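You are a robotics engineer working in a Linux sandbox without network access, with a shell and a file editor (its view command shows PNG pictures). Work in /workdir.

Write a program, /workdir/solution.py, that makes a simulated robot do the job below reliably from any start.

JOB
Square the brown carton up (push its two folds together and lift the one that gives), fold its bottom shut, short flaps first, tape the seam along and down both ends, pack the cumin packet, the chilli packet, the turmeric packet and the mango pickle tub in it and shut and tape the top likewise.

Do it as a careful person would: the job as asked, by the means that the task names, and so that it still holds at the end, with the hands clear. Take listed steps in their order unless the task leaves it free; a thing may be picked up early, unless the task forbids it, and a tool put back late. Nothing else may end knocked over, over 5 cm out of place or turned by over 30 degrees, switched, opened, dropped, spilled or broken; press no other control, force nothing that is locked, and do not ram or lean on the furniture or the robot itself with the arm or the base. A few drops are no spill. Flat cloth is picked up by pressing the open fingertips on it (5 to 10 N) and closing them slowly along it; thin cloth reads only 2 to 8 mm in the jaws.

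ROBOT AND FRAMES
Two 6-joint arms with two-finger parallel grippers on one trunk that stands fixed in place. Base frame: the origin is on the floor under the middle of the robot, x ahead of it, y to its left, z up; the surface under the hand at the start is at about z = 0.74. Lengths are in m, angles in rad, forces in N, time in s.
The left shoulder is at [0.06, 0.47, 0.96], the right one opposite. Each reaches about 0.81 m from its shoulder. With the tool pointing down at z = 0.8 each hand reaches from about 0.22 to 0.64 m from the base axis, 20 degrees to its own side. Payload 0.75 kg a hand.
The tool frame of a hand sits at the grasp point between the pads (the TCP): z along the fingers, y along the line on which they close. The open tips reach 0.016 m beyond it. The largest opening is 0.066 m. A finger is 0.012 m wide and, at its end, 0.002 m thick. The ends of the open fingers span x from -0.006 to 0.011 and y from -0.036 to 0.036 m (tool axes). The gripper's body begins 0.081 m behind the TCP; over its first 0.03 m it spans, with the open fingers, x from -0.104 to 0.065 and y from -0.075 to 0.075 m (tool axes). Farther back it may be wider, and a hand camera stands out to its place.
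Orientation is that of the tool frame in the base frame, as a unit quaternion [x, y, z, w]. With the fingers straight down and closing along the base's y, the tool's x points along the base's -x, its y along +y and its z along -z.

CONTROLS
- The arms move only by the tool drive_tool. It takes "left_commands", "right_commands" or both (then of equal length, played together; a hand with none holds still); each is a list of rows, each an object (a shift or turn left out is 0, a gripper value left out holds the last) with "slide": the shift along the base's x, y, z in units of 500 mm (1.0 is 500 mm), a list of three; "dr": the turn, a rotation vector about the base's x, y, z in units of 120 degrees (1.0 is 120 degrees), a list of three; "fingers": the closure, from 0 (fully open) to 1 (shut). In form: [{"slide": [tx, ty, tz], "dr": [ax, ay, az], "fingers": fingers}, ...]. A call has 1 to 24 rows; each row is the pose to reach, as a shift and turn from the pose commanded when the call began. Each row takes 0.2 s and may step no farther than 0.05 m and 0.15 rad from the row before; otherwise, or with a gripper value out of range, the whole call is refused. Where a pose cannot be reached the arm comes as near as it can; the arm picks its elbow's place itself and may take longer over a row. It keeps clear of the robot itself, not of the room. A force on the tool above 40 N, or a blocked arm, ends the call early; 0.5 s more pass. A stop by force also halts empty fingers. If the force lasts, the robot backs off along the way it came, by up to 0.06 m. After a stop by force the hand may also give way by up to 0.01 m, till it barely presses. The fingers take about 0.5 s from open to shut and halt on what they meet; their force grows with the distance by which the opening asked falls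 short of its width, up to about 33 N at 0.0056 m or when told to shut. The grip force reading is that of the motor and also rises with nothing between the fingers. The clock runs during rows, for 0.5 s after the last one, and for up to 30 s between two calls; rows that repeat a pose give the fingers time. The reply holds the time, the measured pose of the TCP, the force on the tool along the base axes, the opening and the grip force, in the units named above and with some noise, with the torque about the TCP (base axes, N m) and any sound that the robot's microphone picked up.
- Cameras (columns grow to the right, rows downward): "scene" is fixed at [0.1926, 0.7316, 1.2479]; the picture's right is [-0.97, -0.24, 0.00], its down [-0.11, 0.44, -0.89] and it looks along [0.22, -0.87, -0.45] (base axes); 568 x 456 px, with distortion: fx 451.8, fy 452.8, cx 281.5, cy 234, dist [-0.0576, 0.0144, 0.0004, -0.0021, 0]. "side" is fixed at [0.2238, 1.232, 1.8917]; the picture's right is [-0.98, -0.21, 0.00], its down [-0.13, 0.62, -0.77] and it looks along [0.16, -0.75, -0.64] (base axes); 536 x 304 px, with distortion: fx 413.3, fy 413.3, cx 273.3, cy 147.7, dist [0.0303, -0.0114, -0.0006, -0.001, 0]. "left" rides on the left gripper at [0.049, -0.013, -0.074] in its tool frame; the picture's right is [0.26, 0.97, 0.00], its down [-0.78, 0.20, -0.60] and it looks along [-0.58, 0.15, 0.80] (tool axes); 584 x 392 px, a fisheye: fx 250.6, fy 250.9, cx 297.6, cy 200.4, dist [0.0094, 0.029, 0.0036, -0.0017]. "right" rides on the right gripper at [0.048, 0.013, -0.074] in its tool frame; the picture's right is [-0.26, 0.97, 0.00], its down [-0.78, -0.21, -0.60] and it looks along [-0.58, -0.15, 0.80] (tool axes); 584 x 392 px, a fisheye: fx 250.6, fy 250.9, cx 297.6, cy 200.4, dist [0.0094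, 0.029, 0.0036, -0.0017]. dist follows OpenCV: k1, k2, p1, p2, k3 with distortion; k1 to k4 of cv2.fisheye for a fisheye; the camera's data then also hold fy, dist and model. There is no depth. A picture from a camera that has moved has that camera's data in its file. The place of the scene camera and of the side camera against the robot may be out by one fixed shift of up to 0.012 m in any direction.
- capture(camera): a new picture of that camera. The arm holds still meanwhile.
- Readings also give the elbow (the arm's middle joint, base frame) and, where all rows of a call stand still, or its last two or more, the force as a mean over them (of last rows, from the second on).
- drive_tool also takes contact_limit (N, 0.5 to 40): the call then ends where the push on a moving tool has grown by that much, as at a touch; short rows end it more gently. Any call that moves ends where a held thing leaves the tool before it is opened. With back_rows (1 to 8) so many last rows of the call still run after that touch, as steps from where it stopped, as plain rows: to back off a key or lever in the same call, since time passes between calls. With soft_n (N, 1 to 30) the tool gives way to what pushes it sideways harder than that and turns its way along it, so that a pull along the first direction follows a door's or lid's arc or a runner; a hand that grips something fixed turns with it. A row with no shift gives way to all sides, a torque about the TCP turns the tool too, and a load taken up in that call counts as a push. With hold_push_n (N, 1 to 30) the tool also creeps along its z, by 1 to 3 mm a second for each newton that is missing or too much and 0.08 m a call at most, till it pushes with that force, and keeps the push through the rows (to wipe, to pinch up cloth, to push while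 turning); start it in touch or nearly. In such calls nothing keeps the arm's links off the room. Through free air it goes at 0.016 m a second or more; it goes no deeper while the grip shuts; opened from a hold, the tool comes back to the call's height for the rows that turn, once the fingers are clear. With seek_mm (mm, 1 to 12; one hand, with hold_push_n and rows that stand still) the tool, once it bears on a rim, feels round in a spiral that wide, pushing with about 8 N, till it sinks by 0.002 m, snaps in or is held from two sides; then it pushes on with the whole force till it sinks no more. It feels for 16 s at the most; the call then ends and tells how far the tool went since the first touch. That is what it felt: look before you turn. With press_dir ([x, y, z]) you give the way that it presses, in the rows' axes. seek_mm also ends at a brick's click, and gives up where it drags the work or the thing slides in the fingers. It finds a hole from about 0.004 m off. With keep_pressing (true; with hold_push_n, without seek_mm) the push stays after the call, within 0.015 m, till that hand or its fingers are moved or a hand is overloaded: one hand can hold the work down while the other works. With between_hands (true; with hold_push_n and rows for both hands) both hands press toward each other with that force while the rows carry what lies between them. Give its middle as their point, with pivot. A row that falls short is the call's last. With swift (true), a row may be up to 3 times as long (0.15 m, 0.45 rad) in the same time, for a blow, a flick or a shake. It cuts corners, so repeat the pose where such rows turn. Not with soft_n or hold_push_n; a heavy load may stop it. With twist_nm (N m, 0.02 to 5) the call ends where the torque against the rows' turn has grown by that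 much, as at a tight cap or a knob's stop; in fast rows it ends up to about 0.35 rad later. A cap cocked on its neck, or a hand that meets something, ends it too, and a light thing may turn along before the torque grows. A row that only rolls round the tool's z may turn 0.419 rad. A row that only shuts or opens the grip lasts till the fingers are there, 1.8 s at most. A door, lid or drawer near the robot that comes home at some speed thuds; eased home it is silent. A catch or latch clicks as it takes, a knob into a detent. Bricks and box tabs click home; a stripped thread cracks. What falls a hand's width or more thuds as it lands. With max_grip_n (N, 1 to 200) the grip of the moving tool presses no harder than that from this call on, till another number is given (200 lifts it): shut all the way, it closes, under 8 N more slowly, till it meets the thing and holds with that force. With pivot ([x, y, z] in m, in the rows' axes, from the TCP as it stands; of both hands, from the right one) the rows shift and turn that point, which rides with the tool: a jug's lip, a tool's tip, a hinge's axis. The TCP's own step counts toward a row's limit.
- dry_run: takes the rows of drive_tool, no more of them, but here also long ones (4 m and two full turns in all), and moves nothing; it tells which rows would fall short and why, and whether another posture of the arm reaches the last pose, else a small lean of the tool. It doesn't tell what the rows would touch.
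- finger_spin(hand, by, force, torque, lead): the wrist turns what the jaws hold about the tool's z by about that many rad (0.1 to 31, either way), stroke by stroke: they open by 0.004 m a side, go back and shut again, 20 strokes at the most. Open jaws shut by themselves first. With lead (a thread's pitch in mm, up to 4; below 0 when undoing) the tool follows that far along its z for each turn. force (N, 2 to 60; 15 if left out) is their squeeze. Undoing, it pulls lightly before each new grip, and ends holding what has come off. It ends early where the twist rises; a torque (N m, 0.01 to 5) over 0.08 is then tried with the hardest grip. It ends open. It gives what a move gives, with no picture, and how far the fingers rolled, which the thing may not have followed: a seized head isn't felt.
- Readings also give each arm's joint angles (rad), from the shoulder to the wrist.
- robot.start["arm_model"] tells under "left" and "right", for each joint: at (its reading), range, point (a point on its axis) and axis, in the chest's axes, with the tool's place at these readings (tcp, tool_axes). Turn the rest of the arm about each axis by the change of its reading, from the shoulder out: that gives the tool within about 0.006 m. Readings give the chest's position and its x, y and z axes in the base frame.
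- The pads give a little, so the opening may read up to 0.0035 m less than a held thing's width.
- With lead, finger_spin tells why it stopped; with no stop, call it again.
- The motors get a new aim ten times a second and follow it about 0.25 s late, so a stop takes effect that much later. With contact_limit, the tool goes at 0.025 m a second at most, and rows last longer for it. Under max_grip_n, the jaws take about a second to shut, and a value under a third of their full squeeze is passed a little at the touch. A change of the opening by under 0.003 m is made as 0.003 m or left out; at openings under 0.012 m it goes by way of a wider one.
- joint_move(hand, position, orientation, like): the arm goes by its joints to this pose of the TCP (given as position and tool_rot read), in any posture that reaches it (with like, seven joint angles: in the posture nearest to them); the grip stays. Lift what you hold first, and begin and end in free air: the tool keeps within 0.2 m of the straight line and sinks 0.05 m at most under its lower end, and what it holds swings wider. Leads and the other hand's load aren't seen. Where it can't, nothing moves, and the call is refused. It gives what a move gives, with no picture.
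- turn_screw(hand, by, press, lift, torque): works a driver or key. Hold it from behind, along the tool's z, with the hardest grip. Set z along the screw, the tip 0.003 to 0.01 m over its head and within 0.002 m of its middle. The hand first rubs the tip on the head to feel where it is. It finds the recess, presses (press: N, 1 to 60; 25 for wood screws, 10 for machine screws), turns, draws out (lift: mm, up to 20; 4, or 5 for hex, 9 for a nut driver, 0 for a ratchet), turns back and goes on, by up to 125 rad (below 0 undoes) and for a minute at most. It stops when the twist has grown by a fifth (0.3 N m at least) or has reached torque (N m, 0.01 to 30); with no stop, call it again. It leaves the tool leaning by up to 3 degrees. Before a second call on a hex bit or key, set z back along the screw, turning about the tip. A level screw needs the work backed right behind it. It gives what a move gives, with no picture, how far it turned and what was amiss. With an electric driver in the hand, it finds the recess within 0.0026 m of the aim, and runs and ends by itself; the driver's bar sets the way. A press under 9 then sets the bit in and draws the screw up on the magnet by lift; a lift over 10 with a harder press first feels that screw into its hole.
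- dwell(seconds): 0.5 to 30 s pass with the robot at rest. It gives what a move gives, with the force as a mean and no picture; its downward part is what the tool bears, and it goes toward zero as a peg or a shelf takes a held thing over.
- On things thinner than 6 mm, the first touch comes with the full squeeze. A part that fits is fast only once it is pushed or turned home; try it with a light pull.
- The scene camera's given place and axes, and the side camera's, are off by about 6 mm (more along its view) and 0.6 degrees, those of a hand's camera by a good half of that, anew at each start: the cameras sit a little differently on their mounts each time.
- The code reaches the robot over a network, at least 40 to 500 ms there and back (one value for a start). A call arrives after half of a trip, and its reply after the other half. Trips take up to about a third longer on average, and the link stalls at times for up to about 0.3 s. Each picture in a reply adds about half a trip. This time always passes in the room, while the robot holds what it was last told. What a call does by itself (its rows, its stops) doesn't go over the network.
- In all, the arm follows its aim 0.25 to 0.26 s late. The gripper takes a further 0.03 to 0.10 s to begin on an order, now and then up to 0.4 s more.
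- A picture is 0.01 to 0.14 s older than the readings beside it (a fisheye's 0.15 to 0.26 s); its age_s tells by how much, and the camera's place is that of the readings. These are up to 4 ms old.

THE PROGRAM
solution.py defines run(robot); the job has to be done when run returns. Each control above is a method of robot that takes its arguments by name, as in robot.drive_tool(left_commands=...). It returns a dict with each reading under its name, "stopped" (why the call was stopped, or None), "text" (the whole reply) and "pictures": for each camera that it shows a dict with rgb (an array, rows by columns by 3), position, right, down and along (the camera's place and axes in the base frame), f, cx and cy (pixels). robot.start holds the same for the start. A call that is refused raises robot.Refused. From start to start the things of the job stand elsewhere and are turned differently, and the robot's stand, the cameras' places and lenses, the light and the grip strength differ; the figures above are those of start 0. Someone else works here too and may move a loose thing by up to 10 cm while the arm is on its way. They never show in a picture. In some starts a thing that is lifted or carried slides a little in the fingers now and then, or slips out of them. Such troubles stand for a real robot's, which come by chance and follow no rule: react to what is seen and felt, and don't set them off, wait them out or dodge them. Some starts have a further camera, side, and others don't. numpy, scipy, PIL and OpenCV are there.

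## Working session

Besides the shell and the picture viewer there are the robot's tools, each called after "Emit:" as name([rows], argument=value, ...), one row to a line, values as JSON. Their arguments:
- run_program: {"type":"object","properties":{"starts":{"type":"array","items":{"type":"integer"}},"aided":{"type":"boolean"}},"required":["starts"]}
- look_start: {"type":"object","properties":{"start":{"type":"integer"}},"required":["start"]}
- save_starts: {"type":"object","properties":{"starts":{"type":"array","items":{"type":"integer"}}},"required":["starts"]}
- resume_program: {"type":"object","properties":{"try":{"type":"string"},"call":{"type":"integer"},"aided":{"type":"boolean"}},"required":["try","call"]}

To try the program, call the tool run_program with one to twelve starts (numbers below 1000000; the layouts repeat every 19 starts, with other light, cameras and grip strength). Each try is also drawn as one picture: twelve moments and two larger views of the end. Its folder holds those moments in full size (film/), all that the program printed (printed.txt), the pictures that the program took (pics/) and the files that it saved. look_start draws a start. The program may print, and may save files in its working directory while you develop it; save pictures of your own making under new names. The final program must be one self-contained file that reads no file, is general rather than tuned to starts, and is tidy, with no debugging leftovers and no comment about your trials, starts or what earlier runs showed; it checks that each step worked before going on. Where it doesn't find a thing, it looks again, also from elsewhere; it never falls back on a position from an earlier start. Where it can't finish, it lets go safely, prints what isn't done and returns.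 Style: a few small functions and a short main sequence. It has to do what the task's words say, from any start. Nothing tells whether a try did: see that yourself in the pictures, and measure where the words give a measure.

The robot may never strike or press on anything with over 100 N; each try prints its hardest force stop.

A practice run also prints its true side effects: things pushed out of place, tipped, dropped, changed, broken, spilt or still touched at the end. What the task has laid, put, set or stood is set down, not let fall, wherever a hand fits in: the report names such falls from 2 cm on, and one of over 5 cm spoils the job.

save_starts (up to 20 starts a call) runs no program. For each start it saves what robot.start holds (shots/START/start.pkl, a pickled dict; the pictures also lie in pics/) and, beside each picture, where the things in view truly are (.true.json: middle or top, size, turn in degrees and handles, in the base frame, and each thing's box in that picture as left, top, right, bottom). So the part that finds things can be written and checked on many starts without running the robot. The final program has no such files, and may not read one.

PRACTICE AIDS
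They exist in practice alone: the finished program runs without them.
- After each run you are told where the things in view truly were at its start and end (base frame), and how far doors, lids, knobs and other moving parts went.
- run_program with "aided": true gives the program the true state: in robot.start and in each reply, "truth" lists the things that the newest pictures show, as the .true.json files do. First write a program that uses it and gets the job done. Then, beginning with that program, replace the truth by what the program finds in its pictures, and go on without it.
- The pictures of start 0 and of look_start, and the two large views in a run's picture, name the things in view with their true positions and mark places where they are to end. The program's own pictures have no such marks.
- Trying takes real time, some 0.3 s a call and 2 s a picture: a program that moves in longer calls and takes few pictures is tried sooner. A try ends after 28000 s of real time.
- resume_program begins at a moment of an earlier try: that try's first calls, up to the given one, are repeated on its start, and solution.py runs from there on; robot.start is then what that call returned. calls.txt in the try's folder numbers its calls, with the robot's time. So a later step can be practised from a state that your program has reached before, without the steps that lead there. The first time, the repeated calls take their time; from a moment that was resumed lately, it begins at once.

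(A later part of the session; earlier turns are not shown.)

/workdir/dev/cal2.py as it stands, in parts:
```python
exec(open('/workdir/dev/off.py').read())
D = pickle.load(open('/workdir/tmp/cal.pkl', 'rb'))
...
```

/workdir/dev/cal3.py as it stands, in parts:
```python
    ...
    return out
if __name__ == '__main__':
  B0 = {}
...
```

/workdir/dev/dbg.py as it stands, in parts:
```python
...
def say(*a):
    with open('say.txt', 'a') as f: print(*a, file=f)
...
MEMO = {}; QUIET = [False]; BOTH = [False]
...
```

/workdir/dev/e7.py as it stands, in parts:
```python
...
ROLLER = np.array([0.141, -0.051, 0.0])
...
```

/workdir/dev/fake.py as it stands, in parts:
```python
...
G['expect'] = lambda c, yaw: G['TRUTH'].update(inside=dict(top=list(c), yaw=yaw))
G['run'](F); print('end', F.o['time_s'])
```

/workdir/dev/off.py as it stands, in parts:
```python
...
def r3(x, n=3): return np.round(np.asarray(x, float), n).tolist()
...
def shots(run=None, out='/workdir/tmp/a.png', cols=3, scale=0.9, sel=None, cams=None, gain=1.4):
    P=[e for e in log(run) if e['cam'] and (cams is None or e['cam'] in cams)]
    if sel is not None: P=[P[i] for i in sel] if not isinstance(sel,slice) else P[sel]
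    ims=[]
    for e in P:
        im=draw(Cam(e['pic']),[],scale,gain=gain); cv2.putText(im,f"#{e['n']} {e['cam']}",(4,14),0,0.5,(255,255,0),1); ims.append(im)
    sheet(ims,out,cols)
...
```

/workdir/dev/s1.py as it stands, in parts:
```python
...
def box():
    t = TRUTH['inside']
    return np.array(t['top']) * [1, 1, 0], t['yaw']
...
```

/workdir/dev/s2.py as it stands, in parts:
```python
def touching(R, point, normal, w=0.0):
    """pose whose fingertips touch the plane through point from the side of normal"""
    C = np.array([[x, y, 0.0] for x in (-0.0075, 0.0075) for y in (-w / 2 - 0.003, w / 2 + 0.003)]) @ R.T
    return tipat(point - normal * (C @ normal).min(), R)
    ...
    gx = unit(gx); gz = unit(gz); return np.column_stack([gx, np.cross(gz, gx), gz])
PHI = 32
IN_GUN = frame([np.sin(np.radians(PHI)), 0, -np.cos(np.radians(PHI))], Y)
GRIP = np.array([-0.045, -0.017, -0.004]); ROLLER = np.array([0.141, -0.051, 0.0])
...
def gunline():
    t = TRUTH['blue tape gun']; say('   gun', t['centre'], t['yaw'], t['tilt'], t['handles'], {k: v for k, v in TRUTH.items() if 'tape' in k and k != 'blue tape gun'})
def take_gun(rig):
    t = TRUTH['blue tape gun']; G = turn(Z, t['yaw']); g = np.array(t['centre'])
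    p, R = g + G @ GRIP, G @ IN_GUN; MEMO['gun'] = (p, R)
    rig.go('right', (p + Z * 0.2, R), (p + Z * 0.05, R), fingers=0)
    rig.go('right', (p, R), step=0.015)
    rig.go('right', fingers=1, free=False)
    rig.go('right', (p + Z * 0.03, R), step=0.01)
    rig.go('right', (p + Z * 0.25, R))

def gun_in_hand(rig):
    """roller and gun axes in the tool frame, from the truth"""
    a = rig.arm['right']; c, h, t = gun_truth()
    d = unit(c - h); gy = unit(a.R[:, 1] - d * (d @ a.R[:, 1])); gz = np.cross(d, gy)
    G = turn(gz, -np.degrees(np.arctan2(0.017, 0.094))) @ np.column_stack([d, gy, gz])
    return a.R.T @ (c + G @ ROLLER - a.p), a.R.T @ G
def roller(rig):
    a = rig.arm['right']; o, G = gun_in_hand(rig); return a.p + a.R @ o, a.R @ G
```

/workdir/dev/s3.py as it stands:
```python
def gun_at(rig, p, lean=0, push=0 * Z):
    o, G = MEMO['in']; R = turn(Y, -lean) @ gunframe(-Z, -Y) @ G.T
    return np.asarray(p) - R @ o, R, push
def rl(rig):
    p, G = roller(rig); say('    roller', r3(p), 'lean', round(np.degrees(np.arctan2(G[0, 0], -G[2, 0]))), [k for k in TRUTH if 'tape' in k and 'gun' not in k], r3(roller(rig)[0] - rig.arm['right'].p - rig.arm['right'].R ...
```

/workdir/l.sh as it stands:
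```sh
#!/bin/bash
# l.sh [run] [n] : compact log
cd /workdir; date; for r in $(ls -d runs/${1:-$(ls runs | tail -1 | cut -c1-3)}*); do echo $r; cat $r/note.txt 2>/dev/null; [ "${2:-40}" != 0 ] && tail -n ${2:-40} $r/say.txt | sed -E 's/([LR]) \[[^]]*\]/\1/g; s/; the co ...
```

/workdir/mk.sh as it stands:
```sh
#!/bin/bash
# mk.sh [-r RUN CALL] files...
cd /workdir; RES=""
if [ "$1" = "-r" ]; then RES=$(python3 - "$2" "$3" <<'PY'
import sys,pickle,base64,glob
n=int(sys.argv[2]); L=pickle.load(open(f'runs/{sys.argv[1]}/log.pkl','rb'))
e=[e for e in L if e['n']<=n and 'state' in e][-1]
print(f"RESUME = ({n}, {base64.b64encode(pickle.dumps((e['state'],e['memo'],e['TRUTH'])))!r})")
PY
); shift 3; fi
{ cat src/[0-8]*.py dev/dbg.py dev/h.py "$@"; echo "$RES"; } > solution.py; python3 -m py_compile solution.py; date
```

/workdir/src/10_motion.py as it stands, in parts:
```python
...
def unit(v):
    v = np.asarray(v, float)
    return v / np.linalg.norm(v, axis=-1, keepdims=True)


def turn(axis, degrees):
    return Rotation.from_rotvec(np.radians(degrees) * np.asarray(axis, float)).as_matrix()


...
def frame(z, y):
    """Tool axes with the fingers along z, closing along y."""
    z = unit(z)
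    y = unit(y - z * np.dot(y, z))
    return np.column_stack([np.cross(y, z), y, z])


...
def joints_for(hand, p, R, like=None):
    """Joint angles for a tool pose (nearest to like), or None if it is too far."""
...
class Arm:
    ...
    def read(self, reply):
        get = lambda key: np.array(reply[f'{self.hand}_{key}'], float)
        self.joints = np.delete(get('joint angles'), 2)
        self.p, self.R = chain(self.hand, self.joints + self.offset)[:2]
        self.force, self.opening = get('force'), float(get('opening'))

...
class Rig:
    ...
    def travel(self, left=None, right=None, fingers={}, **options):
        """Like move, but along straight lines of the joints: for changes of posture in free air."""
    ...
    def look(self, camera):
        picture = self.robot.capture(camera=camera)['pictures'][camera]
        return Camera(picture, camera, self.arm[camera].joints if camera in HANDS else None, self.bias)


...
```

View /workdir/tmp/a.png

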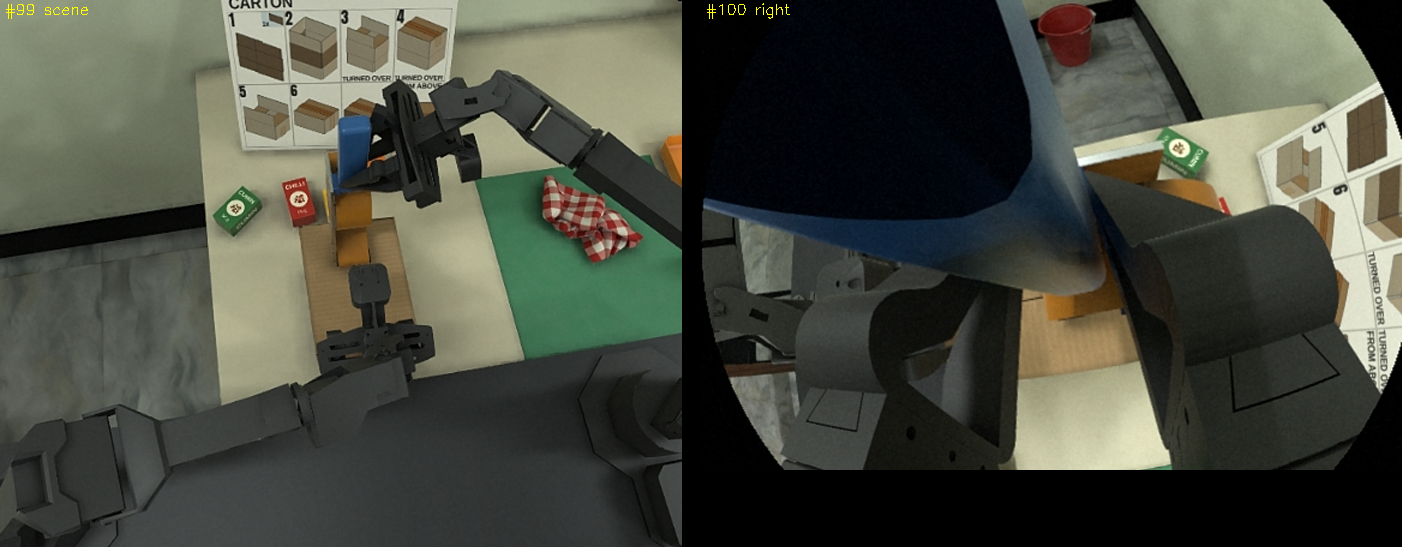

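```bash
cd /workdir && cat >> dev/s3.py <<'E'
def view_pose(target, v, d, y=Y):
    R = frame(-unit(v), y) @ turn(Y, 20)
    return np.asarray(target) + unit(v) * d - R @ [0.049, 0, -0.074], R
E
cat > dev/e17.py <<'E'
def trial(rig):
    MEMO['in'] = gun_in_hand(rig); c, yaw = box(); y = c[1]; l = rig.arm['left']
    far, top, near = 0.435 + 0.0115, 0.919 + 0.0115, 0.217 - 0.0115
    go = lambda *L, **k: (rig.go('right', *[gun_at(rig, *l) for l in L], free=False, **k), rl(rig))
    go(([far - 0.008, y, 0.862], 0, -X * 6), step=0.004)
    go(([far - 0.008, y, 0.875], 0, -X * 6), step=0.004)
    go(([far - 0.008, y, 0.895], 0, -X * 6), step=0.006)
    go(([far - 0.008, y, 0.915], 0, -X * 6), step=0.006)
    go(([far - 0.006, y, top + 0.002], 0, -X * 2), ([far - 0.025, y, top + 0.003], 0, -X * 2), step=0.006)
    go(([far - 0.04, y, top], 0, -Z * 8), ([far - 0.085, y, top], 0, -Z * 8), step=0.008)
    R = frame([0, -1, -1.1], X)
    side = lambda z: touching(R, c + [0.0, 0.058, 0.919 + z], Z)
    rig.go('left', (l.p + Z * 0.04, None), (l.p + [-0.01, 0.12, 0.06], None), free=False)
    rig.travel([side(0.03)], None, fingers={'left': 1})
    rig.go('left', side(0.005), (*side(0), -Z * 14), step=0.01, free=False)
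    rig.look('scene')
    go(([near + 0.08, y, top], 15, -Z * 8), ([near + 0.02, y, top], 60, -Z * 8), step=0.012, spin=0.07)
    go(([near + 0.008, y, top], 62, -Z * 5), ([near - 0.002, y, top - 0.004], 62, 0 * Z), ([near, y, top - 0.018], 62, X * 3), step=0.005)
    go(([near + 0.008, y, top - 0.04], 62, X * 6), step=0.006)
    go(([near + 0.008, y, top - 0.065], 62, X * 6), step=0.006); rig.look('scene'); rig.look('left')
    go(([near + 0.004, y, top - 0.065], 45, X * 4), spin=0.05)
    go(([near + 0.002, y, top - 0.065], 32, X * 4), spin=0.05); rig.look('left')
    go(([near - 0.03, y, top - 0.06], 32), step=0.008)
    go(([near - 0.04, y, top + 0.05], 32), step=0.012); rig.look('left'); rig.look('scene')
E
./mk.sh -r 032_start4 92 dev/h2.py dev/s1.py dev/s2.py dev/s3.py dev/e17.py; python3 dev/fake.py 032_start4 92 v
```

```text
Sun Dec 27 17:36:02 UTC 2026
#93 175s r m0.65 d0.03 [0.6, 0.5, 1.1, 0.8, 1.1, 1.9] 
#94 176s r m0.71 d0.01 [0.6, 0.5, 1.0, 0.8, 1.1, 2.0] 
#95 178s r m0.71 d0.02 [0.6, 0.5, 1.0, 0.8, 1.2, 2.0] 
#96 179s r m0.65 d0.02 [0.6, 0.5, 0.9, 0.8, 1.2, 2.1] 
#97 181s r m0.54 d0.04 [0.6, 0.5, 0.9, 0.8, 1.2, 2.1] 
#98 184s r m0.73 d0.06 [0.7, 0.3, 1.2, 0.8, 1.1, 2.1] 
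#99 186s l m0.56 d0.20 [1.4, 0.2, 1.6, -0.5, 1.2, 1.5] 
#100 190s l m0.65 d0.13 [0.9, 0.3, 1.7, -2.4, -0.7, 2.0] 
#101 192s l m0.62 d0.03 [0.9, 0.3, 1.8, -2.4, -0.6, 1.9] 
#104 199s r m-0.08 d6.11 [1.9, -0.1, 2.2, -1.6, 0.9, -2.4] <<<
#105 202s r m0.70 d0.02 [2.0, -0.1, 2.2, -1.6, 1.0, -2.3] 
#106 204s r m0.82 d0.03 [1.9, -0.0, 2.2, -1.7, 0.9, -2.2] 
#107 205s r m0.84 d0.02 [1.9, 0.0, 2.3, -1.7, 1.0, -2.0] 
#110 207s r m0.80 d0.07 [1.7, -0.2, 2.2, -1.5, 0.6, -2.3] 
#111 209s r m0.34 d0.15 [1.5, -0.2, 2.1, -0.9, 0.4, -2.7] 
#113 210s r m0.37 d0.03 [1.6, -0.2, 2.1, -1.0, 0.5, -2.6] 
#114 213s r m0.02 d0.06 [1.7, -0.3, 1.8, -0.6, 0.8, -3.0] <<<
end 213.2
```

```bash
cd /workdir && cat > tmp/x.py <<'E'
exec(open('/workdir/dev/off.py').read())
def gunframe(gx, gz):
    gx = unit(gx); gz = unit(gz); return np.column_stack([gx, np.cross(gz, gx), gz])
GRIP = np.array([-0.045, -0.017, -0.004]); ROLLER = np.array([0.141, -0.051, 0.0])
def pose(p, lean, phi=40, flip=0, yaw=0):
    V = turn(Z, yaw) @ turn(Y, -lean) @ gunframe(-Z, -Y); IN = frame([np.sin(np.radians(phi)), 0, -np.cos(np.radians(phi))], Y) @ turn(Z, 180 * flip)
    return np.asarray(p) + V @ (GRIP - ROLLER), V @ IN
if __name__ == '__main__':
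  for z in (0.93, 0.857):
    print('z', z)
    for x in (0.44, 0.38, 0.32, 0.26, 0.21):
        print(x, *[f"{l}:" + (str(r3(q[3:], 1)).replace(' ', '') if (q := joints_for('right', *pose([x, -0.045, z], l), np.array([0,0,0,0,1,2.]))) is not None else '-') for l in (0, 15, 30, 45, 60)])
E
python3 tmp/x.py
```

```text
z 0.93
0.44 0:[0.7,1.3,2.1] 15:[0.7,0.9,1.9] 30:[0.5,0.6,1.8] 45:[0.2,0.2,2.0] 60:[0.8,-0.3,1.2]
0.38 0:[0.7,1.1,2.1] 15:[0.6,0.8,2.0] 30:[0.4,0.5,2.0] 45:[-0.6,0.2,2.8] 60:[1.2,-0.4,1.0]
0.32 0:[0.7,1.0,2.1] 15:[0.5,0.7,2.1] 30:[0.1,0.4,2.4] 45:[2.2,-0.3,0.2] 60:[1.4,-0.6,0.9]
0.26 0:[0.7,0.9,2.2] 15:[0.4,0.6,2.3] 30:[-0.3,0.5,2.8] 45:[2.0,-0.5,0.4] 60:[1.5,-0.8,0.8]
0.21 0:[0.6,0.8,2.3] 15:[0.2,0.6,2.6] 30:[2.6,-0.5,0.0] 45:[2.0,-0.7,0.6] 60:[1.6,-0.9,0.8]
z 0.857
0.44 0:[0.8,1.1,1.9] 15:[0.8,0.7,1.7] 30:[0.8,0.4,1.5] 45:[-0.6,-0.1,2.8] 60:[0.4,-0.5,1.7]
0.38 0:[0.8,1.0,1.9] 15:[0.8,0.6,1.8] 30:[0.7,0.3,1.7] 45:[0.9,-0.1,1.4] 60:[0.7,-0.6,1.5]
0.32 0:[0.8,0.8,1.9] 15:[0.7,0.5,1.9] 30:[0.2,0.2,2.3] 45:[1.3,-0.3,1.1] 60:[1.0,-0.7,1.3]
0.26 0:[0.8,0.7,2.0] 15:[0.6,0.4,2.1] 30:[-0.6,0.2,3.1] 45:[1.5,-0.5,1.0] 60:[1.2,-0.8,1.2]
0.21 0:[0.8,0.6,2.1] 15:[0.3,0.4,2.4] 30:[2.2,-0.3,0.4] 45:[1.6,-0.6,1.0] 60:[1.4,-0.9,1.2]
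```

```bash
cd /workdir && python3 - <<'E'
s=open('dev/s2.py').read()
s=s.replace('PHI = 32','PHI = 38').replace("-np.cos(np.radians(PHI))], Y)","-np.cos(np.radians(PHI))], -Y)").replace("-0.017, -0.004])","-0.017, -0.007])")
s=s.replace("gy = unit(a.R[:, 1] - d * (d @ a.R[:, 1]))","gy = -unit(a.R[:, 1] - d * (d @ a.R[:, 1]))")
s=s.replace("""    rig.go('right', (p + Z * 0.2, R), (p + Z * 0.05, R), fingers=0)
""","""    rig.travel(None, [(p + Z * 0.2, R)], fingers={'right': 0})
    rig.go('right', (p + Z * 0.04, R))
""")
open('dev/s2.py','w').write(s)
E
cat > dev/e16.py <<'E'
def trial(rig):
    take_gun(rig); gunline()
    c, yaw = box()
    IN = frame([np.sin(np.radians(43)), 0, -np.cos(np.radians(43))], -Y); V = gunframe(-Z, -Y)
    rig.travel(None, [(c + [0.145, 0, 0.875] + V @ (GRIP - ROLLER), V @ IN)]); gunline()
    for _ in range(2):
        o, G = gun_in_hand(rig); say(r3(o), r3(G, 2)); R = V @ G.T
        rig.go('right', (c + [0.135, 0, 0.865] - R @ o, R)); say(r3(roller(rig)[0]), r3(roller(rig)[1], 2))
    rig.look('scene'); rig.look('left'); rig.look('right')
E
./mk.sh -r 032_start4 84 dev/h2.py dev/s1.py dev/s2.py dev/s3.py dev/e16.py; python3 dev/fake.py 032_start4 84 v
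```

```text
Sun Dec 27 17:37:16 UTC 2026
#86 166s r m0.84 d0.14 [0.7, -0.1, 2.1, -0.7, 0.7, -1.9] 
#87 167s r m0.81 d0.23 [0.7, 0.3, 2.3, -1.5, 0.5, -1.0] 
#88 168s r m0.74 d0.09 [0.7, 0.5, 2.3, -1.8, 0.5, -0.7] 
#89 169s r m0.74 d0.00 [0.7, 0.5, 2.3, -1.8, 0.5, -0.7] 
#90 171s r m0.77 d0.06 [0.7, 0.4, 2.3, -1.7, 0.5, -0.8] 
#91 173s r m0.82 d0.21 [0.7, -0.1, 2.0, -0.7, 0.9, -2.0] 
#92 178s r m0.58 d0.10 [0.6, 0.6, 0.8, 0.7, 1.3, -1.0] 
6, in c2
    q0 = s.q; o = cmd(s, *a); Q[s.hand].append((s.q, np.abs(s.q - q0).max())); return o
                  ~~~^^^^^^^
  File "solution.py", line 163, in command
    raise Failed(f'the {self.hand} hand cannot reach {np.round(p, 3)}')
Failed: the right hand cannot reach [ 0.476 -0.021  1.044]

end 177.9
```

Emit:
resume_program(try="032_start4", call=84, aided=true)

```text
start 4: the program ran to its end; ended at 182 s after 13 calls; force stops 0; side effects: parcel back bottom is still touched; parcel front bottom is still touched; parcel gun is still touched; picture: runs/035_start4/film.png
truly, at the start (base frame, m): brown carton middle [0.324, 0.039, 0.742], turned -80.0 degrees; cumin packet middle [0.566, 0.149, 0.758], turned -139.0 degrees; brown carton inside top [0.28, 0.032, 0.818], turned -80.0 degrees; chilli packet middle [0.566, 0.027, 0.758], turned -84.0 degrees; turmeric packet middle [0.535, -0.048, 0.758], turned -87.0 degrees; mango pickle tub middle [0.61, -0.126, 0.774], turned 177.0 degrees; brown carton back wall middle [0.349, -0.108, 0.751], turned to 178.0 degrees (shut 90.0, open 0.0); brown carton back bottom flap middle [0.261, -0.123, 0.751], turned to 0.0 degrees (shut 90.0, open 0.0); brown carton back top flap middle [0.437, -0.093, 0.751], turned to 0.0 degrees (shut 90.0,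 open 0.0); brown carton front bottom flap middle [0.236, 0.024, 0.742], turned to 0.0 degrees (shut 90.0, open 0.0); brown carton left wall middle [0.319, 0.069, 0.748], turned to 2.0 degrees (shut 90.0, open 0.0); brown carton left bottom flap middle [0.235, 0.055, 0.748], turned to 0.0 degrees (shut 90.0, open 0.0); brown carton front top flap middle [0.411, 0.054, 0.742], turned to 0.0 degrees (shut 90.0, open 0.0); blue tape gun middle [0.453, -0.262, 0.769], turned -3.0 degrees; brown carton left top flap middle [0.402, 0.083, 0.748], turned to 0.0 degrees (shut 90.0, open 0.0)
truly, at the end (base frame, m): brown carton middle [0.322, -0.121, 0.866], turned 0.0 degrees; cumin packet middle [0.566, 0.149, 0.758], turned -139.0 degrees; brown carton inside top [0.323, -0.044, 0.911], turned 0.0 degrees; chilli packet middle [0.566, 0.027, 0.758], turned -84.0 degrees; turmeric packet middle [0.535, -0.048, 0.758], turned -87.0 degrees; mango pickle tub middle [0.61, -0.126, 0.774], turned 177.0 degrees; brown carton left bottom flap middle [0.257, -0.045, 0.913], turned to 90.0 degrees (shut 90.0, open 0.0); brown carton left wall middle [0.219, -0.043, 0.866], turned to 87.4 degrees (shut 90.0, open 0.0); blue tape gun middle [0.511, -0.045, 1.005], turned 139.0 degrees; brown carton front bottom flap middle [0.323, -0.083, 0.917], turned to 90.3 degrees (shut 90.0, open 0.0); brown carton back bottom flap middle [0.33, -0.006, 0.917], turned to 90.3 degrees (shut 90.0, open 0.0); brown carton back wall middle [0.33, 0.033, 0.866], turned to 92.6 degrees (shut 90.0, open 0.0); brown carton left top flap middle [0.219, -0.043, 0.781], turned to 0.0 degrees (shut 90.0, open 0.0); brown carton right bottom flap middle [0.395, -0.043, 0.913], turned to 90.0 degrees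 (shut 90.0, open 0.0); brown carton right wall middle [0.433, -0.045, 0.866], turned to 87.4 degrees (shut 90.0, open 0.0); brown carton back top flap middle [0.33, 0.032, 0.778], turned to 0.4 degrees (shut 90.0, open 0.0)
truly, parts that move: brown carton back wall turns from 90 (shut) to 0 (open) degrees: 178 at the start, 92.5 to 178 on the way, 92.6 at the end; brown carton back bottom flap turns from 90 (shut) to 0 (open) degrees: 0 at the start, 0 to 90.3 on the way, 90.3 at the end; brown carton back top flap turns from 90 (shut) to 0 (open) degrees: 0 at the start, 0 to 1.5 on the way, 0.4 at the end; brown carton front bottom flap turns from 90 (shut) to 0 (open) degrees: 0 at the start, 0 to 90.3 on the way, 90.3 at the end; brown carton left wall turns from 90 (shut) to 0 (open) degrees: 2 at the start, 2 to 87.5 on the way, 87.4 at the end; brown carton left bottom flap turns from 90 (shut) to 0 (open) degrees: 0 at the start, 0 to 90 on the way, 90 at the end; brown carton front top flap turns from 90 (shut) to 0 (open) degrees: 0 at the start, 0 to 2.8 on the way, 2.8 at the end; brown carton left top flap turns from 90 (shut) to 0 (open) degrees: 0 at the start, 0 to 0 on the way, 0 at the end
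```

```bash
cd /workdir && ./l.sh; rm -f tmp/a.png; python3 -c "exec(open('dev/off.py').read()); shots(scale=1.0,cols=3)"
```

```text
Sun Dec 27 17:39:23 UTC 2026
runs/035_start4
#86 166s R e[-1,-0,1] 1d F[7,5,-0] o66 C [0.322, -0.121, 0.866] 0 90 bbf=90.3 fbf=90.3 ftf=2.8 lbf=90.0 lw=87.4 rbf=90.0 
#87 167s R e[-2,1,-2] 1d F[2,0,4] o66 C [0.322, -0.121, 0.866] 0 90 bbf=90.3 fbf=90.3 ftf=2.8 lbf=90.0 lw=87.4 rbf=90.0 
#88 169s R e[4,4,2] 1d F[-3,-1,4] o66 C [0.322, -0.121, 0.866] 0 90 bbf=90.3 fbf=90.3 ftf=2.8 lbf=90.0 lw=87.4 rbf=90.0 
#89 170s R e[5,4,2] 1d F[2,3,-0] o22 C [0.322, -0.121, 0.866] 0 90 bbf=90.3 fbf=90.3 ftf=2.8 lbf=90.0 lw=87.4 rbf=90.0 
#90 171s R e[-6,-4,-6] 1d F[6,5,-12] o22 C [0.322, -0.121, 0.866] 0 90 bbf=90.3 fbf=90.3 ftf=2.8 lbf=90.0 lw=87.4 rbf=90.0 
#91 174s R e[2,-2,-2] 1d F[0,1,-11] o22 C [0.322, -0.121, 0.866] 0 90 bbf=90.3 fbf=90.3 ftf=2.8 lbf=90.0 lw=87.4 rbf=90.0 
   gun [0.451, -0.267, 1.009] -4.0 13 [[0.359, -0.278, 1.031]] {}
#92 179s R e[3,-0,-3] 1d F[-19,-12,-10] o22 C [0.322, -0.121, 0.866] 0 90 bbf=90.3 fbf=90.3 ftf=2.8 lbf=90.0 lw=87.4 rbf=90.0 
   gun [0.519, -0.043, 1.014] 81.0 98 [[0.499, -0.055, 1.106]] {}
[0.124, 0.033, 0.138] [[0.62, -0.02, 0.78], [-0.03, -1.0, 0.0], [0.78, -0.02, -0.62]]
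#93 180s R e[-0,1,3] 1d F[-20,-14,-12] o22 C [0.322, -0.121, 0.866] 0 90 bbf=90.3 fbf=90.3 ftf=2.8 lbf=90.0 lw=87.4 rbf=90.0 
[0.456, -0.043, 0.866] [[-0.01, 1.0, 0.0], [0.01, 0.0, -1.0], [-1.0, -0.01, -0.01]]
[0.127, 0.035, 0.139] [[0.62, -0.01, 0.78], [-0.02, -1.0, 0.0], [0.78, -0.02, -0.62]]
#94 181s R e[1,-2,-1] 0d F[-13,-10,-8] o22 C [0.322, -0.121, 0.866] 0 90 bbf=90.3 fbf=90.3 ftf=2.8 lbf=90.0 lw=87.4 rbf=90.0 
[0.459, -0.046, 0.864] [[0.0, 1.0, -0.0], [0.0, -0.0, -1.0], [-1.0, -0.0, -0.0]]
```

View /workdir/tmp/a.png

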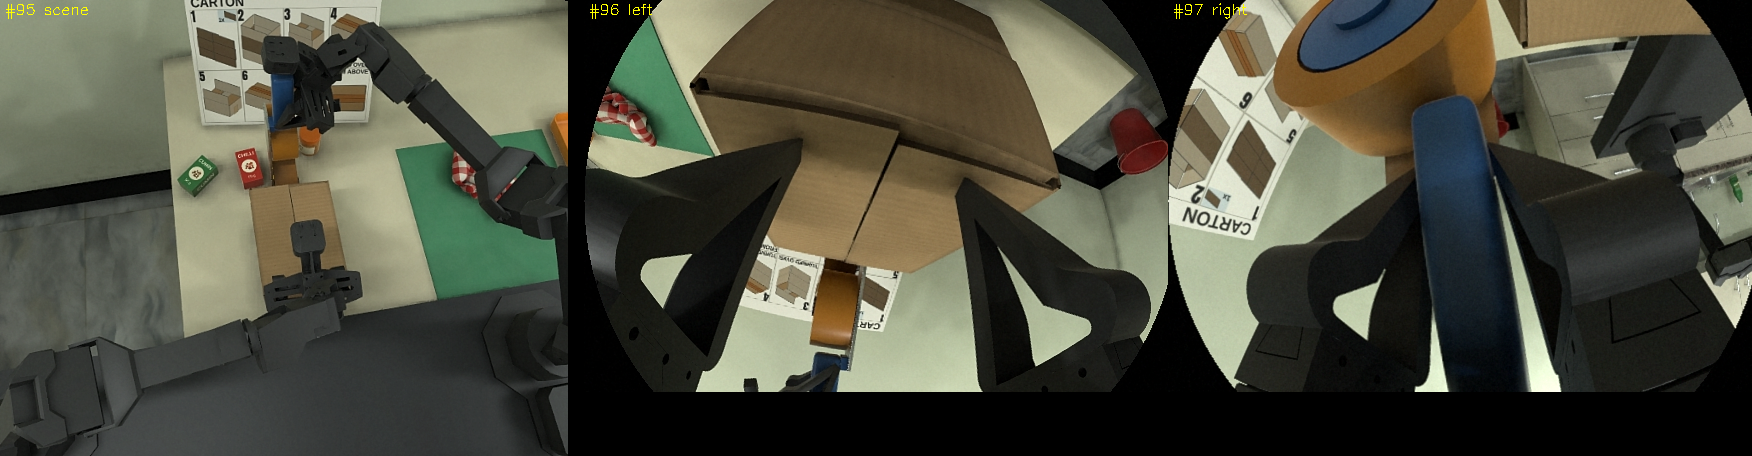

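```bash
cd /workdir && cat >> dev/s3.py <<'E'
PHI = 38; NOSE = np.array([0.15, -0.051, -0.029])
def take_gun(rig):
    t = TRUTH['blue tape gun']; G = turn(Z, t['yaw']); g = np.array(t['centre'])
    p, R = g + G @ GRIP, G @ IN_GUN; MEMO['gun'] = (g, G)
    tipped = lambda a, dz=0, yaw=0: (g + G @ NOSE + Z * dz + turn(Z, yaw) @ G @ turn(Y, a) @ (GRIP - NOSE), turn(Z, yaw) @ G @ turn(Y, a) @ IN_GUN, Z * 3)
    rig.travel(None, [(p + Z * 0.2, R)], fingers={'right': 0})
    rig.go('right', (p + Z * 0.04, R))
    rig.go('right', (p, R), step=0.015)
    rig.go('right', fingers=1, free=False)
    rig.go('right', tipped(10), tipped(25), tipped(40), tipped(55), free=False); gunline(); say(r3(gun_in_hand(rig)[1], 2))
    rig.go('right', tipped(60, 0.04, -10), tipped(75, 0.12, -50))
E
python3 - <<'E'
s=open('/workdir/dev/e17.py').read()
s=s.replace("def trial(rig):\n","""def trial(rig):
    take_gun(rig); gunline()
    c, yaw = box(); V = gunframe(-Z, -Y)
    rig.travel(None, [(c + [0.145, 0, 0.875] + V @ (GRIP - ROLLER), V @ IN_GUN)]); gunline()
    for _ in range(2):
        o, G = gun_in_hand(rig); say(r3(o), r3(G, 2)); R = V @ G.T
        rig.go('right', (c + [0.135, 0, 0.865] - R @ o, R)); say(r3(roller(rig)[0]), r3(roller(rig)[1], 2))
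    rig.look('right')
""")
open('/workdir/dev/e18.py','w').write(s)
s=open('/workdir/dev/fake.py').read()
s=s.replace("G['run'](F)","if 'GRIP' in G: G['gun_in_hand'] = lambda rig: (G['IN_GUN'].T @ (G['ROLLER'] - G['GRIP']), G['IN_GUN'].T)\nG['run'](F)")
open('/workdir/dev/fake.py','w').write(s)
E
./mk.sh -r 032_start4 84 dev/h2.py dev/s1.py dev/s2.py dev/s3.py dev/e18.py; python3 dev/fake.py 032_start4 84 v
```

```text
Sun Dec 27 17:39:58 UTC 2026
#86 166s r m0.84 d0.14 [0.7, -0.1, 2.1, -0.7, 0.7, -1.9] 
#87 167s r m0.81 d0.23 [0.7, 0.3, 2.3, -1.5, 0.5, -1.0] 
#88 168s r m0.74 d0.09 [0.7, 0.5, 2.3, -1.8, 0.5, -0.7] 
#89 169s r m0.74 d0.00 [0.7, 0.5, 2.3, -1.8, 0.5, -0.7] 
#90 172s r m0.33 d0.45 [0.3, 0.7, 0.9, 0.1, 1.7, -2.7] <<<
6, in c2
    q0 = s.q; o = cmd(s, *a); Q[s.hand].append((s.q, np.abs(s.q - q0).max())); return o
                  ~~~^^^^^^^
  File "solution.py", line 163, in command
    raise Failed(f'the {self.hand} hand cannot reach {np.round(p, 3)}')
Failed: the right hand cannot reach [ 0.545 -0.283  0.967]

end 172.3
```

```bash
cd /workdir && python3 - <<'E'
s=open('/workdir/dev/s3.py').read()
a=s.index("    tipped = "); b=s.index("    rig.travel(None, [(p + Z * 0.2")
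s=s[:a]+"    tipped = lambda a, dz=0, yaw=0: (p + Z * (dz + (turn(Y, a) @ (GRIP - NOSE) - GRIP + NOSE)[2]), turn(Z, yaw) @ G @ turn(Y, a) @ IN_GUN, Z * 3)\n"+s[b:]
open('/workdir/dev/s3.py','w').write(s)
E
./mk.sh -r 032_start4 84 dev/h2.py dev/s1.py dev/s2.py dev/s3.py dev/e18.py; python3 dev/fake.py 032_start4 84 v
```

```text
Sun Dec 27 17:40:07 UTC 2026
#86 166s r m0.84 d0.14 [0.7, -0.1, 2.1, -0.7, 0.7, -1.9] 
#87 167s r m0.81 d0.23 [0.7, 0.3, 2.3, -1.5, 0.5, -1.0] 
#88 168s r m0.74 d0.09 [0.7, 0.5, 2.3, -1.8, 0.5, -0.7] 
#89 169s r m0.74 d0.00 [0.7, 0.5, 2.3, -1.8, 0.5, -0.7] 
#90 172s r m0.40 d0.43 [0.4, 0.4, 1.5, 0.1, 1.5, -2.7] <<<
#91 175s r m0.42 d0.10 [0.2, 0.3, 1.3, 0.5, 1.8, -1.9] 
#92 177s r m0.47 d0.13 [0.5, 0.6, 0.9, 0.9, 1.2, -1.2] 
#93 178s r m0.65 d0.11 [0.5, 0.6, 1.0, 0.8, 1.2, -1.3] 
#94 179s r m0.65 d0.00 [0.5, 0.6, 1.0, 0.8, 1.2, -1.3] 
#96 180s r m0.66 d0.03 [0.6, 0.5, 1.1, 0.9, 1.1, -1.3] 
#97 182s r m0.72 d0.01 [0.6, 0.5, 1.1, 0.8, 1.2, -1.3] 
#98 183s r m0.72 d0.02 [0.6, 0.5, 1.0, 0.8, 1.2, -1.2] 
#99 185s r m0.71 d0.02 [0.6, 0.5, 0.9, 0.8, 1.2, -1.1] 
#100 187s r m0.63 d0.03 [0.6, 0.5, 1.0, 0.8, 1.3, -1.1] 
#101 189s r m0.79 d0.05 [0.7, 0.3, 1.3, 0.8, 1.1, -1.1] 
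#102 191s l m0.56 d0.20 [1.4, 0.2, 1.6, -0.5, 1.2, 1.5] 
#103 196s l m0.65 d0.13 [0.9, 0.3, 1.7, -2.4, -0.7, 2.0] 
#104 198s l m0.62 d0.03 [0.9, 0.3, 1.8, -2.4, -0.6, 1.9] 
#107 205s r m0.86 d0.26 [1.9, -0.2, 2.2, -1.6, 0.8, 0.9] 
#108 208s r m0.84 d0.02 [2.0, -0.1, 2.3, -1.7, 0.9, 1.0] 
#109 209s r m0.79 d0.03 [1.9, -0.0, 2.3, -1.8, 0.9, 1.1] 
#110 211s r m0.76 d0.02 [1.9, 0.0, 2.3, -1.9, 0.9, 1.2] 
#113 213s r m0.77 d0.07 [1.7, -0.2, 2.3, -1.6, 0.5, 1.0] 
#114 214s r m0.83 d0.20 [1.5, -0.2, 2.2, -1.0, 0.3, 0.4] 
#116 216s r m0.89 d0.03 [1.6, -0.2, 2.2, -1.0, 0.4, 0.6] 
#117 219s r m0.93 d0.08 [1.7, -0.3, 1.9, -0.6, 0.7, 0.0] 
end 218.7
```

Emit:
resume_program(try="032_start4", call=84, aided=true)

```text
start 4: the program ran to its end; ended at 222 s after 35 calls; force stops 0; side effects: parcel back bottom is still touched; parcel gun is still touched; picture: runs/036_start4/film.png
truly, at the start (base frame, m): brown carton middle [0.324, 0.039, 0.742], turned -80.0 degrees; cumin packet middle [0.566, 0.149, 0.758], turned -139.0 degrees; brown carton inside top [0.28, 0.032, 0.818], turned -80.0 degrees; chilli packet middle [0.566, 0.027, 0.758], turned -84.0 degrees; turmeric packet middle [0.535, -0.048, 0.758], turned -87.0 degrees; mango pickle tub middle [0.61, -0.126, 0.774], turned 177.0 degrees; brown carton back wall middle [0.349, -0.108, 0.751], turned to 178.0 degrees (shut 90.0, open 0.0); brown carton back bottom flap middle [0.261, -0.123, 0.751], turned to 0.0 degrees (shut 90.0, open 0.0); brown carton back top flap middle [0.437, -0.093, 0.751], turned to 0.0 degrees (shut 90.0, open 0.0); brown carton front bottom flap middle [0.236, 0.024, 0.742], turned to 0.0 degrees (shut 90.0, open 0.0); brown carton left wall middle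 [0.319, 0.069, 0.748], turned to 2.0 degrees (shut 90.0, open 0.0); brown carton left bottom flap middle [0.235, 0.055, 0.748], turned to 0.0 degrees (shut 90.0, open 0.0); brown carton front top flap middle [0.411, 0.054, 0.742], turned to 0.0 degrees (shut 90.0, open 0.0); blue tape gun middle [0.453, -0.262, 0.769], turned -3.0 degrees; brown carton left top flap middle [0.402, 0.083, 0.748], turned to 0.0 degrees (shut 90.0, open 0.0)
truly, at the end (base frame, m): brown carton middle [0.332, -0.12, 0.866], turned 2.0 degrees; cumin packet middle [0.566, 0.149, 0.758], turned -139.0 degrees; brown carton inside top [0.33, -0.043, 0.911], turned 2.0 degrees; chilli packet middle [0.566, 0.027, 0.758], turned -84.0 degrees; turmeric packet middle [0.535, -0.048, 0.758], turned -87.0 degrees; mango pickle tub middle [0.61, -0.126, 0.774], turned 177.0 degrees; brown carton back bottom flap middle [0.335, -0.004, 0.917], turned to 90.2 degrees (shut 90.0, open 0.0); brown carton back wall middle [0.334, 0.034, 0.866], turned to 92.5 degrees (shut 90.0, open 0.0); blue tape gun middle [0.129, -0.04, 1.142], turned -10.0 degrees; brown carton left bottom flap middle [0.265, -0.047, 0.913], turned to 89.9 degrees (shut 90.0, open 0.0); brown carton right bottom flap middle [0.402, -0.039, 0.913], turned to 89.9 degrees (shut 90.0, open 0.0); brown carton front bottom flap middle [0.331, -0.082, 0.917], turned to 90.2 degrees (shut 90.0, open 0.0); brown carton left wall middle [0.226, -0.046, 0.866], turned to 87.5 degrees (shut 90.0, open 0.0); brown carton right wall middle [0.44, -0.04, 0.866], turned to 87.5 degrees (shut 90.0, open 0.0); brown carton back top flap middle [0.334, 0.034, 0.778], turned to 0.1 degrees (shut 90.0, open 0.0); brown carton left top flap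 middle [0.226, -0.046, 0.781], turned to 0.0 degrees (shut 90.0, open 0.0)
truly, parts that move: brown carton back wall turns from 90 (shut) to 0 (open) degrees: 178 at the start, 92.5 to 178 on the way, 92.5 at the end; brown carton back bottom flap turns from 90 (shut) to 0 (open) degrees: 0 at the start, 0 to 90.3 on the way, 90.2 at the end; brown carton back top flap turns from 90 (shut) to 0 (open) degrees: 0 at the start, 0 to 1.6 on the way, 0.1 at the end; brown carton front bottom flap turns from 90 (shut) to 0 (open) degrees: 0 at the start, 0 to 90.3 on the way, 90.2 at the end; brown carton left wall turns from 90 (shut) to 0 (open) degrees: 2 at the start, 2 to 87.5 on the way, 87.5 at the end; brown carton left bottom flap turns from 90 (shut) to 0 (open) degrees: 0 at the start, 0 to 90 on the way, 89.9 at the end; brown carton front top flap turns from 90 (shut) to 0 (open) degrees: 0 at the start, 0 to 2.8 on the way, 2.8 at the end; brown carton left top flap turns from 90 (shut) to 0 (open) degrees: 0 at the start, 0 to 0 on the way, 0 at the end
```

```bash
cd /workdir && ./l.sh 036 70 | sed -E 's/C \[[^]]*\] 0 90//; s/lbf=90.0 lw=87.4 rbf=90.0//'; rm -f tmp/a.png; python3 -c "exec(open('dev/off.py').read()); shots(scale=1.0,cols=3)"
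```

```text
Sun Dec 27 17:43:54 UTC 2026
runs/036_start4
#86 166s R e[-0,-0,2] 1d F[7,5,-1] o66  bbf=90.3 fbf=90.3 ftf=2.8  
#87 167s R e[-2,2,-3] 1d F[2,0,4] o66  bbf=90.3 fbf=90.3 ftf=2.8  
#88 168s R e[2,3,2] 1d F[-6,-3,6] o66  bbf=90.3 fbf=90.3 ftf=2.8  
#89 170s R e[4,3,2] 1d F[0,1,4] o22  bbf=90.3 fbf=90.3 ftf=2.8  
#90 173s R e[-1,-5,-1] 1d F[-11,-3,-4] o22  bbf=90.3 fbf=90.3 ftf=2.8  
   gun [0.432, -0.27, 0.877] -4.0 55 [[0.378, -0.284, 0.954]] {}
[[0.78, -0.0, 0.62], [-0.01, -1.0, 0.0], [0.62, -0.0, -0.78]]
#91 175s R e[-0,-5,-4] 1d F[12,3,-2] o22  bbf=90.3 fbf=90.3 ftf=2.8  
   gun [0.424, -0.288, 1.008] -53.0 75 [[0.396, -0.279, 1.098]] {}
#92 178s R e[-3,2,-4] 1d F[-18,-10,-8] o22  bbf=90.3 fbf=90.3 ftf=2.8  
   gun [0.513, -0.044, 1.012] 61.0 91 [[0.495, -0.045, 1.106]] {}
[0.151, 0.034, 0.11] [[0.78, -0.02, 0.63], [-0.02, -1.0, 0.0], [0.63, -0.01, -0.78]]
#93 178s R e[4,-2,-7] 1d F[18,10,-1] o22  bbf=90.3 fbf=90.3 ftf=2.8  
[0.462, -0.045, 0.859] [[0.0, 1.0, -0.01], [0.0, -0.01, -1.0], [-1.0, 0.0, -0.0]]
[0.15, 0.032, 0.109] [[0.77, -0.02, 0.63], [-0.03, -1.0, 0.0], [0.63, -0.02, -0.78]]
#94 179s R e[2,-1,-5] 0d F[-7,-4,-10] o22  bbf=90.3 fbf=90.3 ftf=2.8  
[0.458, -0.046, 0.861] [[-0.01, 1.0, -0.0], [-0.01, -0.0, -1.0], [-1.0, -0.01, 0.01]]
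#96 181s R e[-5,5,10] 2d F[18,8,-3] o22  bbf=90.3 fbf=90.3  heard: rip
    roller [0.449, -0.038, 0.87] lean 4 [] [0.009, 0.001, -0.001]
#97 183s R e[-6,5,8] 2d F[4,-1,-11] o22  bbf=90.3 fbf=90.3  
    roller [0.448, -0.04, 0.878] lean 5 [] [0.009, 0.0, -0.003]
#98 184s R e[-7,6,13] 3d F[-9,-10,-11] o22  bbf=90.3 fbf=90.3  heard: rip
    roller [0.448, -0.038, 0.904] lean 5 [] [0.009, 0.0, -0.002]
#99 186s R e[-14,10,18] 3d F[-14,-12,-9] o22  bbf=90.3 fbf=90.3  
    roller [0.439, -0.032, 0.929] lean 4 [] [0.009, 0.0, -0.003]
#100 188s R e[-6,6,8] 1d F[20,12,4] o22  bbf=90.3 fbf=90.3  
    roller [0.419, -0.037, 0.939] lean 1 [] [0.002, 0.001, -0.002]
#101 190s R e[0,1,2] 1d F[12,8,4] o22  bbf=90.3 fbf=90.3  heard: rip
    roller [0.366, -0.042, 0.931] lean 1 [] [0.004, 0.003, -0.002]
#102 192s L e[2,-2,-10] 1d F[2,-10,0] o66  bbf=90.3 btf=1.6 fbf=90.3  
#103 197s L e[-1,-0,-11] 1d F[-1,1,3] o0  bbf=90.3 btf=1.6 fbf=90.3  
#104 199s L e[-0,-1,-2] 1d F[-2,2,16] o0  bbf=90.3 fbf=90.3  
#107 206s R e[-4,-1,-0] 1d F[2,0,0] o22  bbf=90.3 fbf=90.2  
    roller [0.221, -0.044, 0.932] lean 60 [] [-0.001, 0.003, 0.002]
#108 209s R e[8,-1,12] 2d F[-2,0,0] o22  bbf=90.3 fbf=90.2  
    roller [0.214, -0.042, 0.929] lean 63 [] [-0.0, 0.005, 0.003]
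#109 210s R e[-5,3,27] 4d F[-9,1,10] o22  bbf=90.3 fbf=90.2  heard: rip
    roller [0.214, -0.038, 0.928] lean 65 [] [-0.0, -0.004, 0.004]
#110 212s R e[-7,6,32] 5d F[-10,5,12] o23 C [0.332, -0.12, 0.866] 2 90 bbf=90.3 fbf=90.2 lbf=90.0 lw=87.5 rbf=89.9 
    roller [0.221, -0.041, 0.928] lean 72 [] [0.007, -0.013, 0.021]
#113 215s R e[-10,3,39] 5d F[-9,-2,4] o23 C [0.332, -0.12, 0.866] 2 90 bbf=90.2 fbf=90.2 lbf=89.9 lw=87.5 rbf=89.9 
    roller [0.218, -0.041, 0.923] lean 53 [] [0.012, -0.015, 0.014]
#114 216s R e[3,-1,25] 3d F[-4,-1,-4] o22 C [0.332, -0.12, 0.866] 2 90 bbf=90.2 fbf=90.2 lbf=89.9 lw=87.5 rbf=89.9 heard: snap
    roller [0.21, -0.054, 0.893] lean 32 [] [-0.005, -0.015, 0.001]
#116 218s R e[-1,-3,20] 2d F[1,-7,-7] o22 C [0.332, -0.12, 0.866] 2 90 bbf=90.2 fbf=90.2 lbf=89.9 lw=87.5 rbf=89.9 
    roller [0.173, -0.053, 0.893] lean 32 [] [-0.004, -0.011, 0.001]
#117 221s R e[-3,0,12] 1d F[-0,-4,-12] o22 C [0.332, -0.12, 0.866] 2 90 bbf=90.2 fbf=90.2 lbf=89.9 lw=87.5 rbf=89.9 
    roller [0.159, -0.053, 0.995] lean 32 [] [-0.006, -0.011, 0.001]
```

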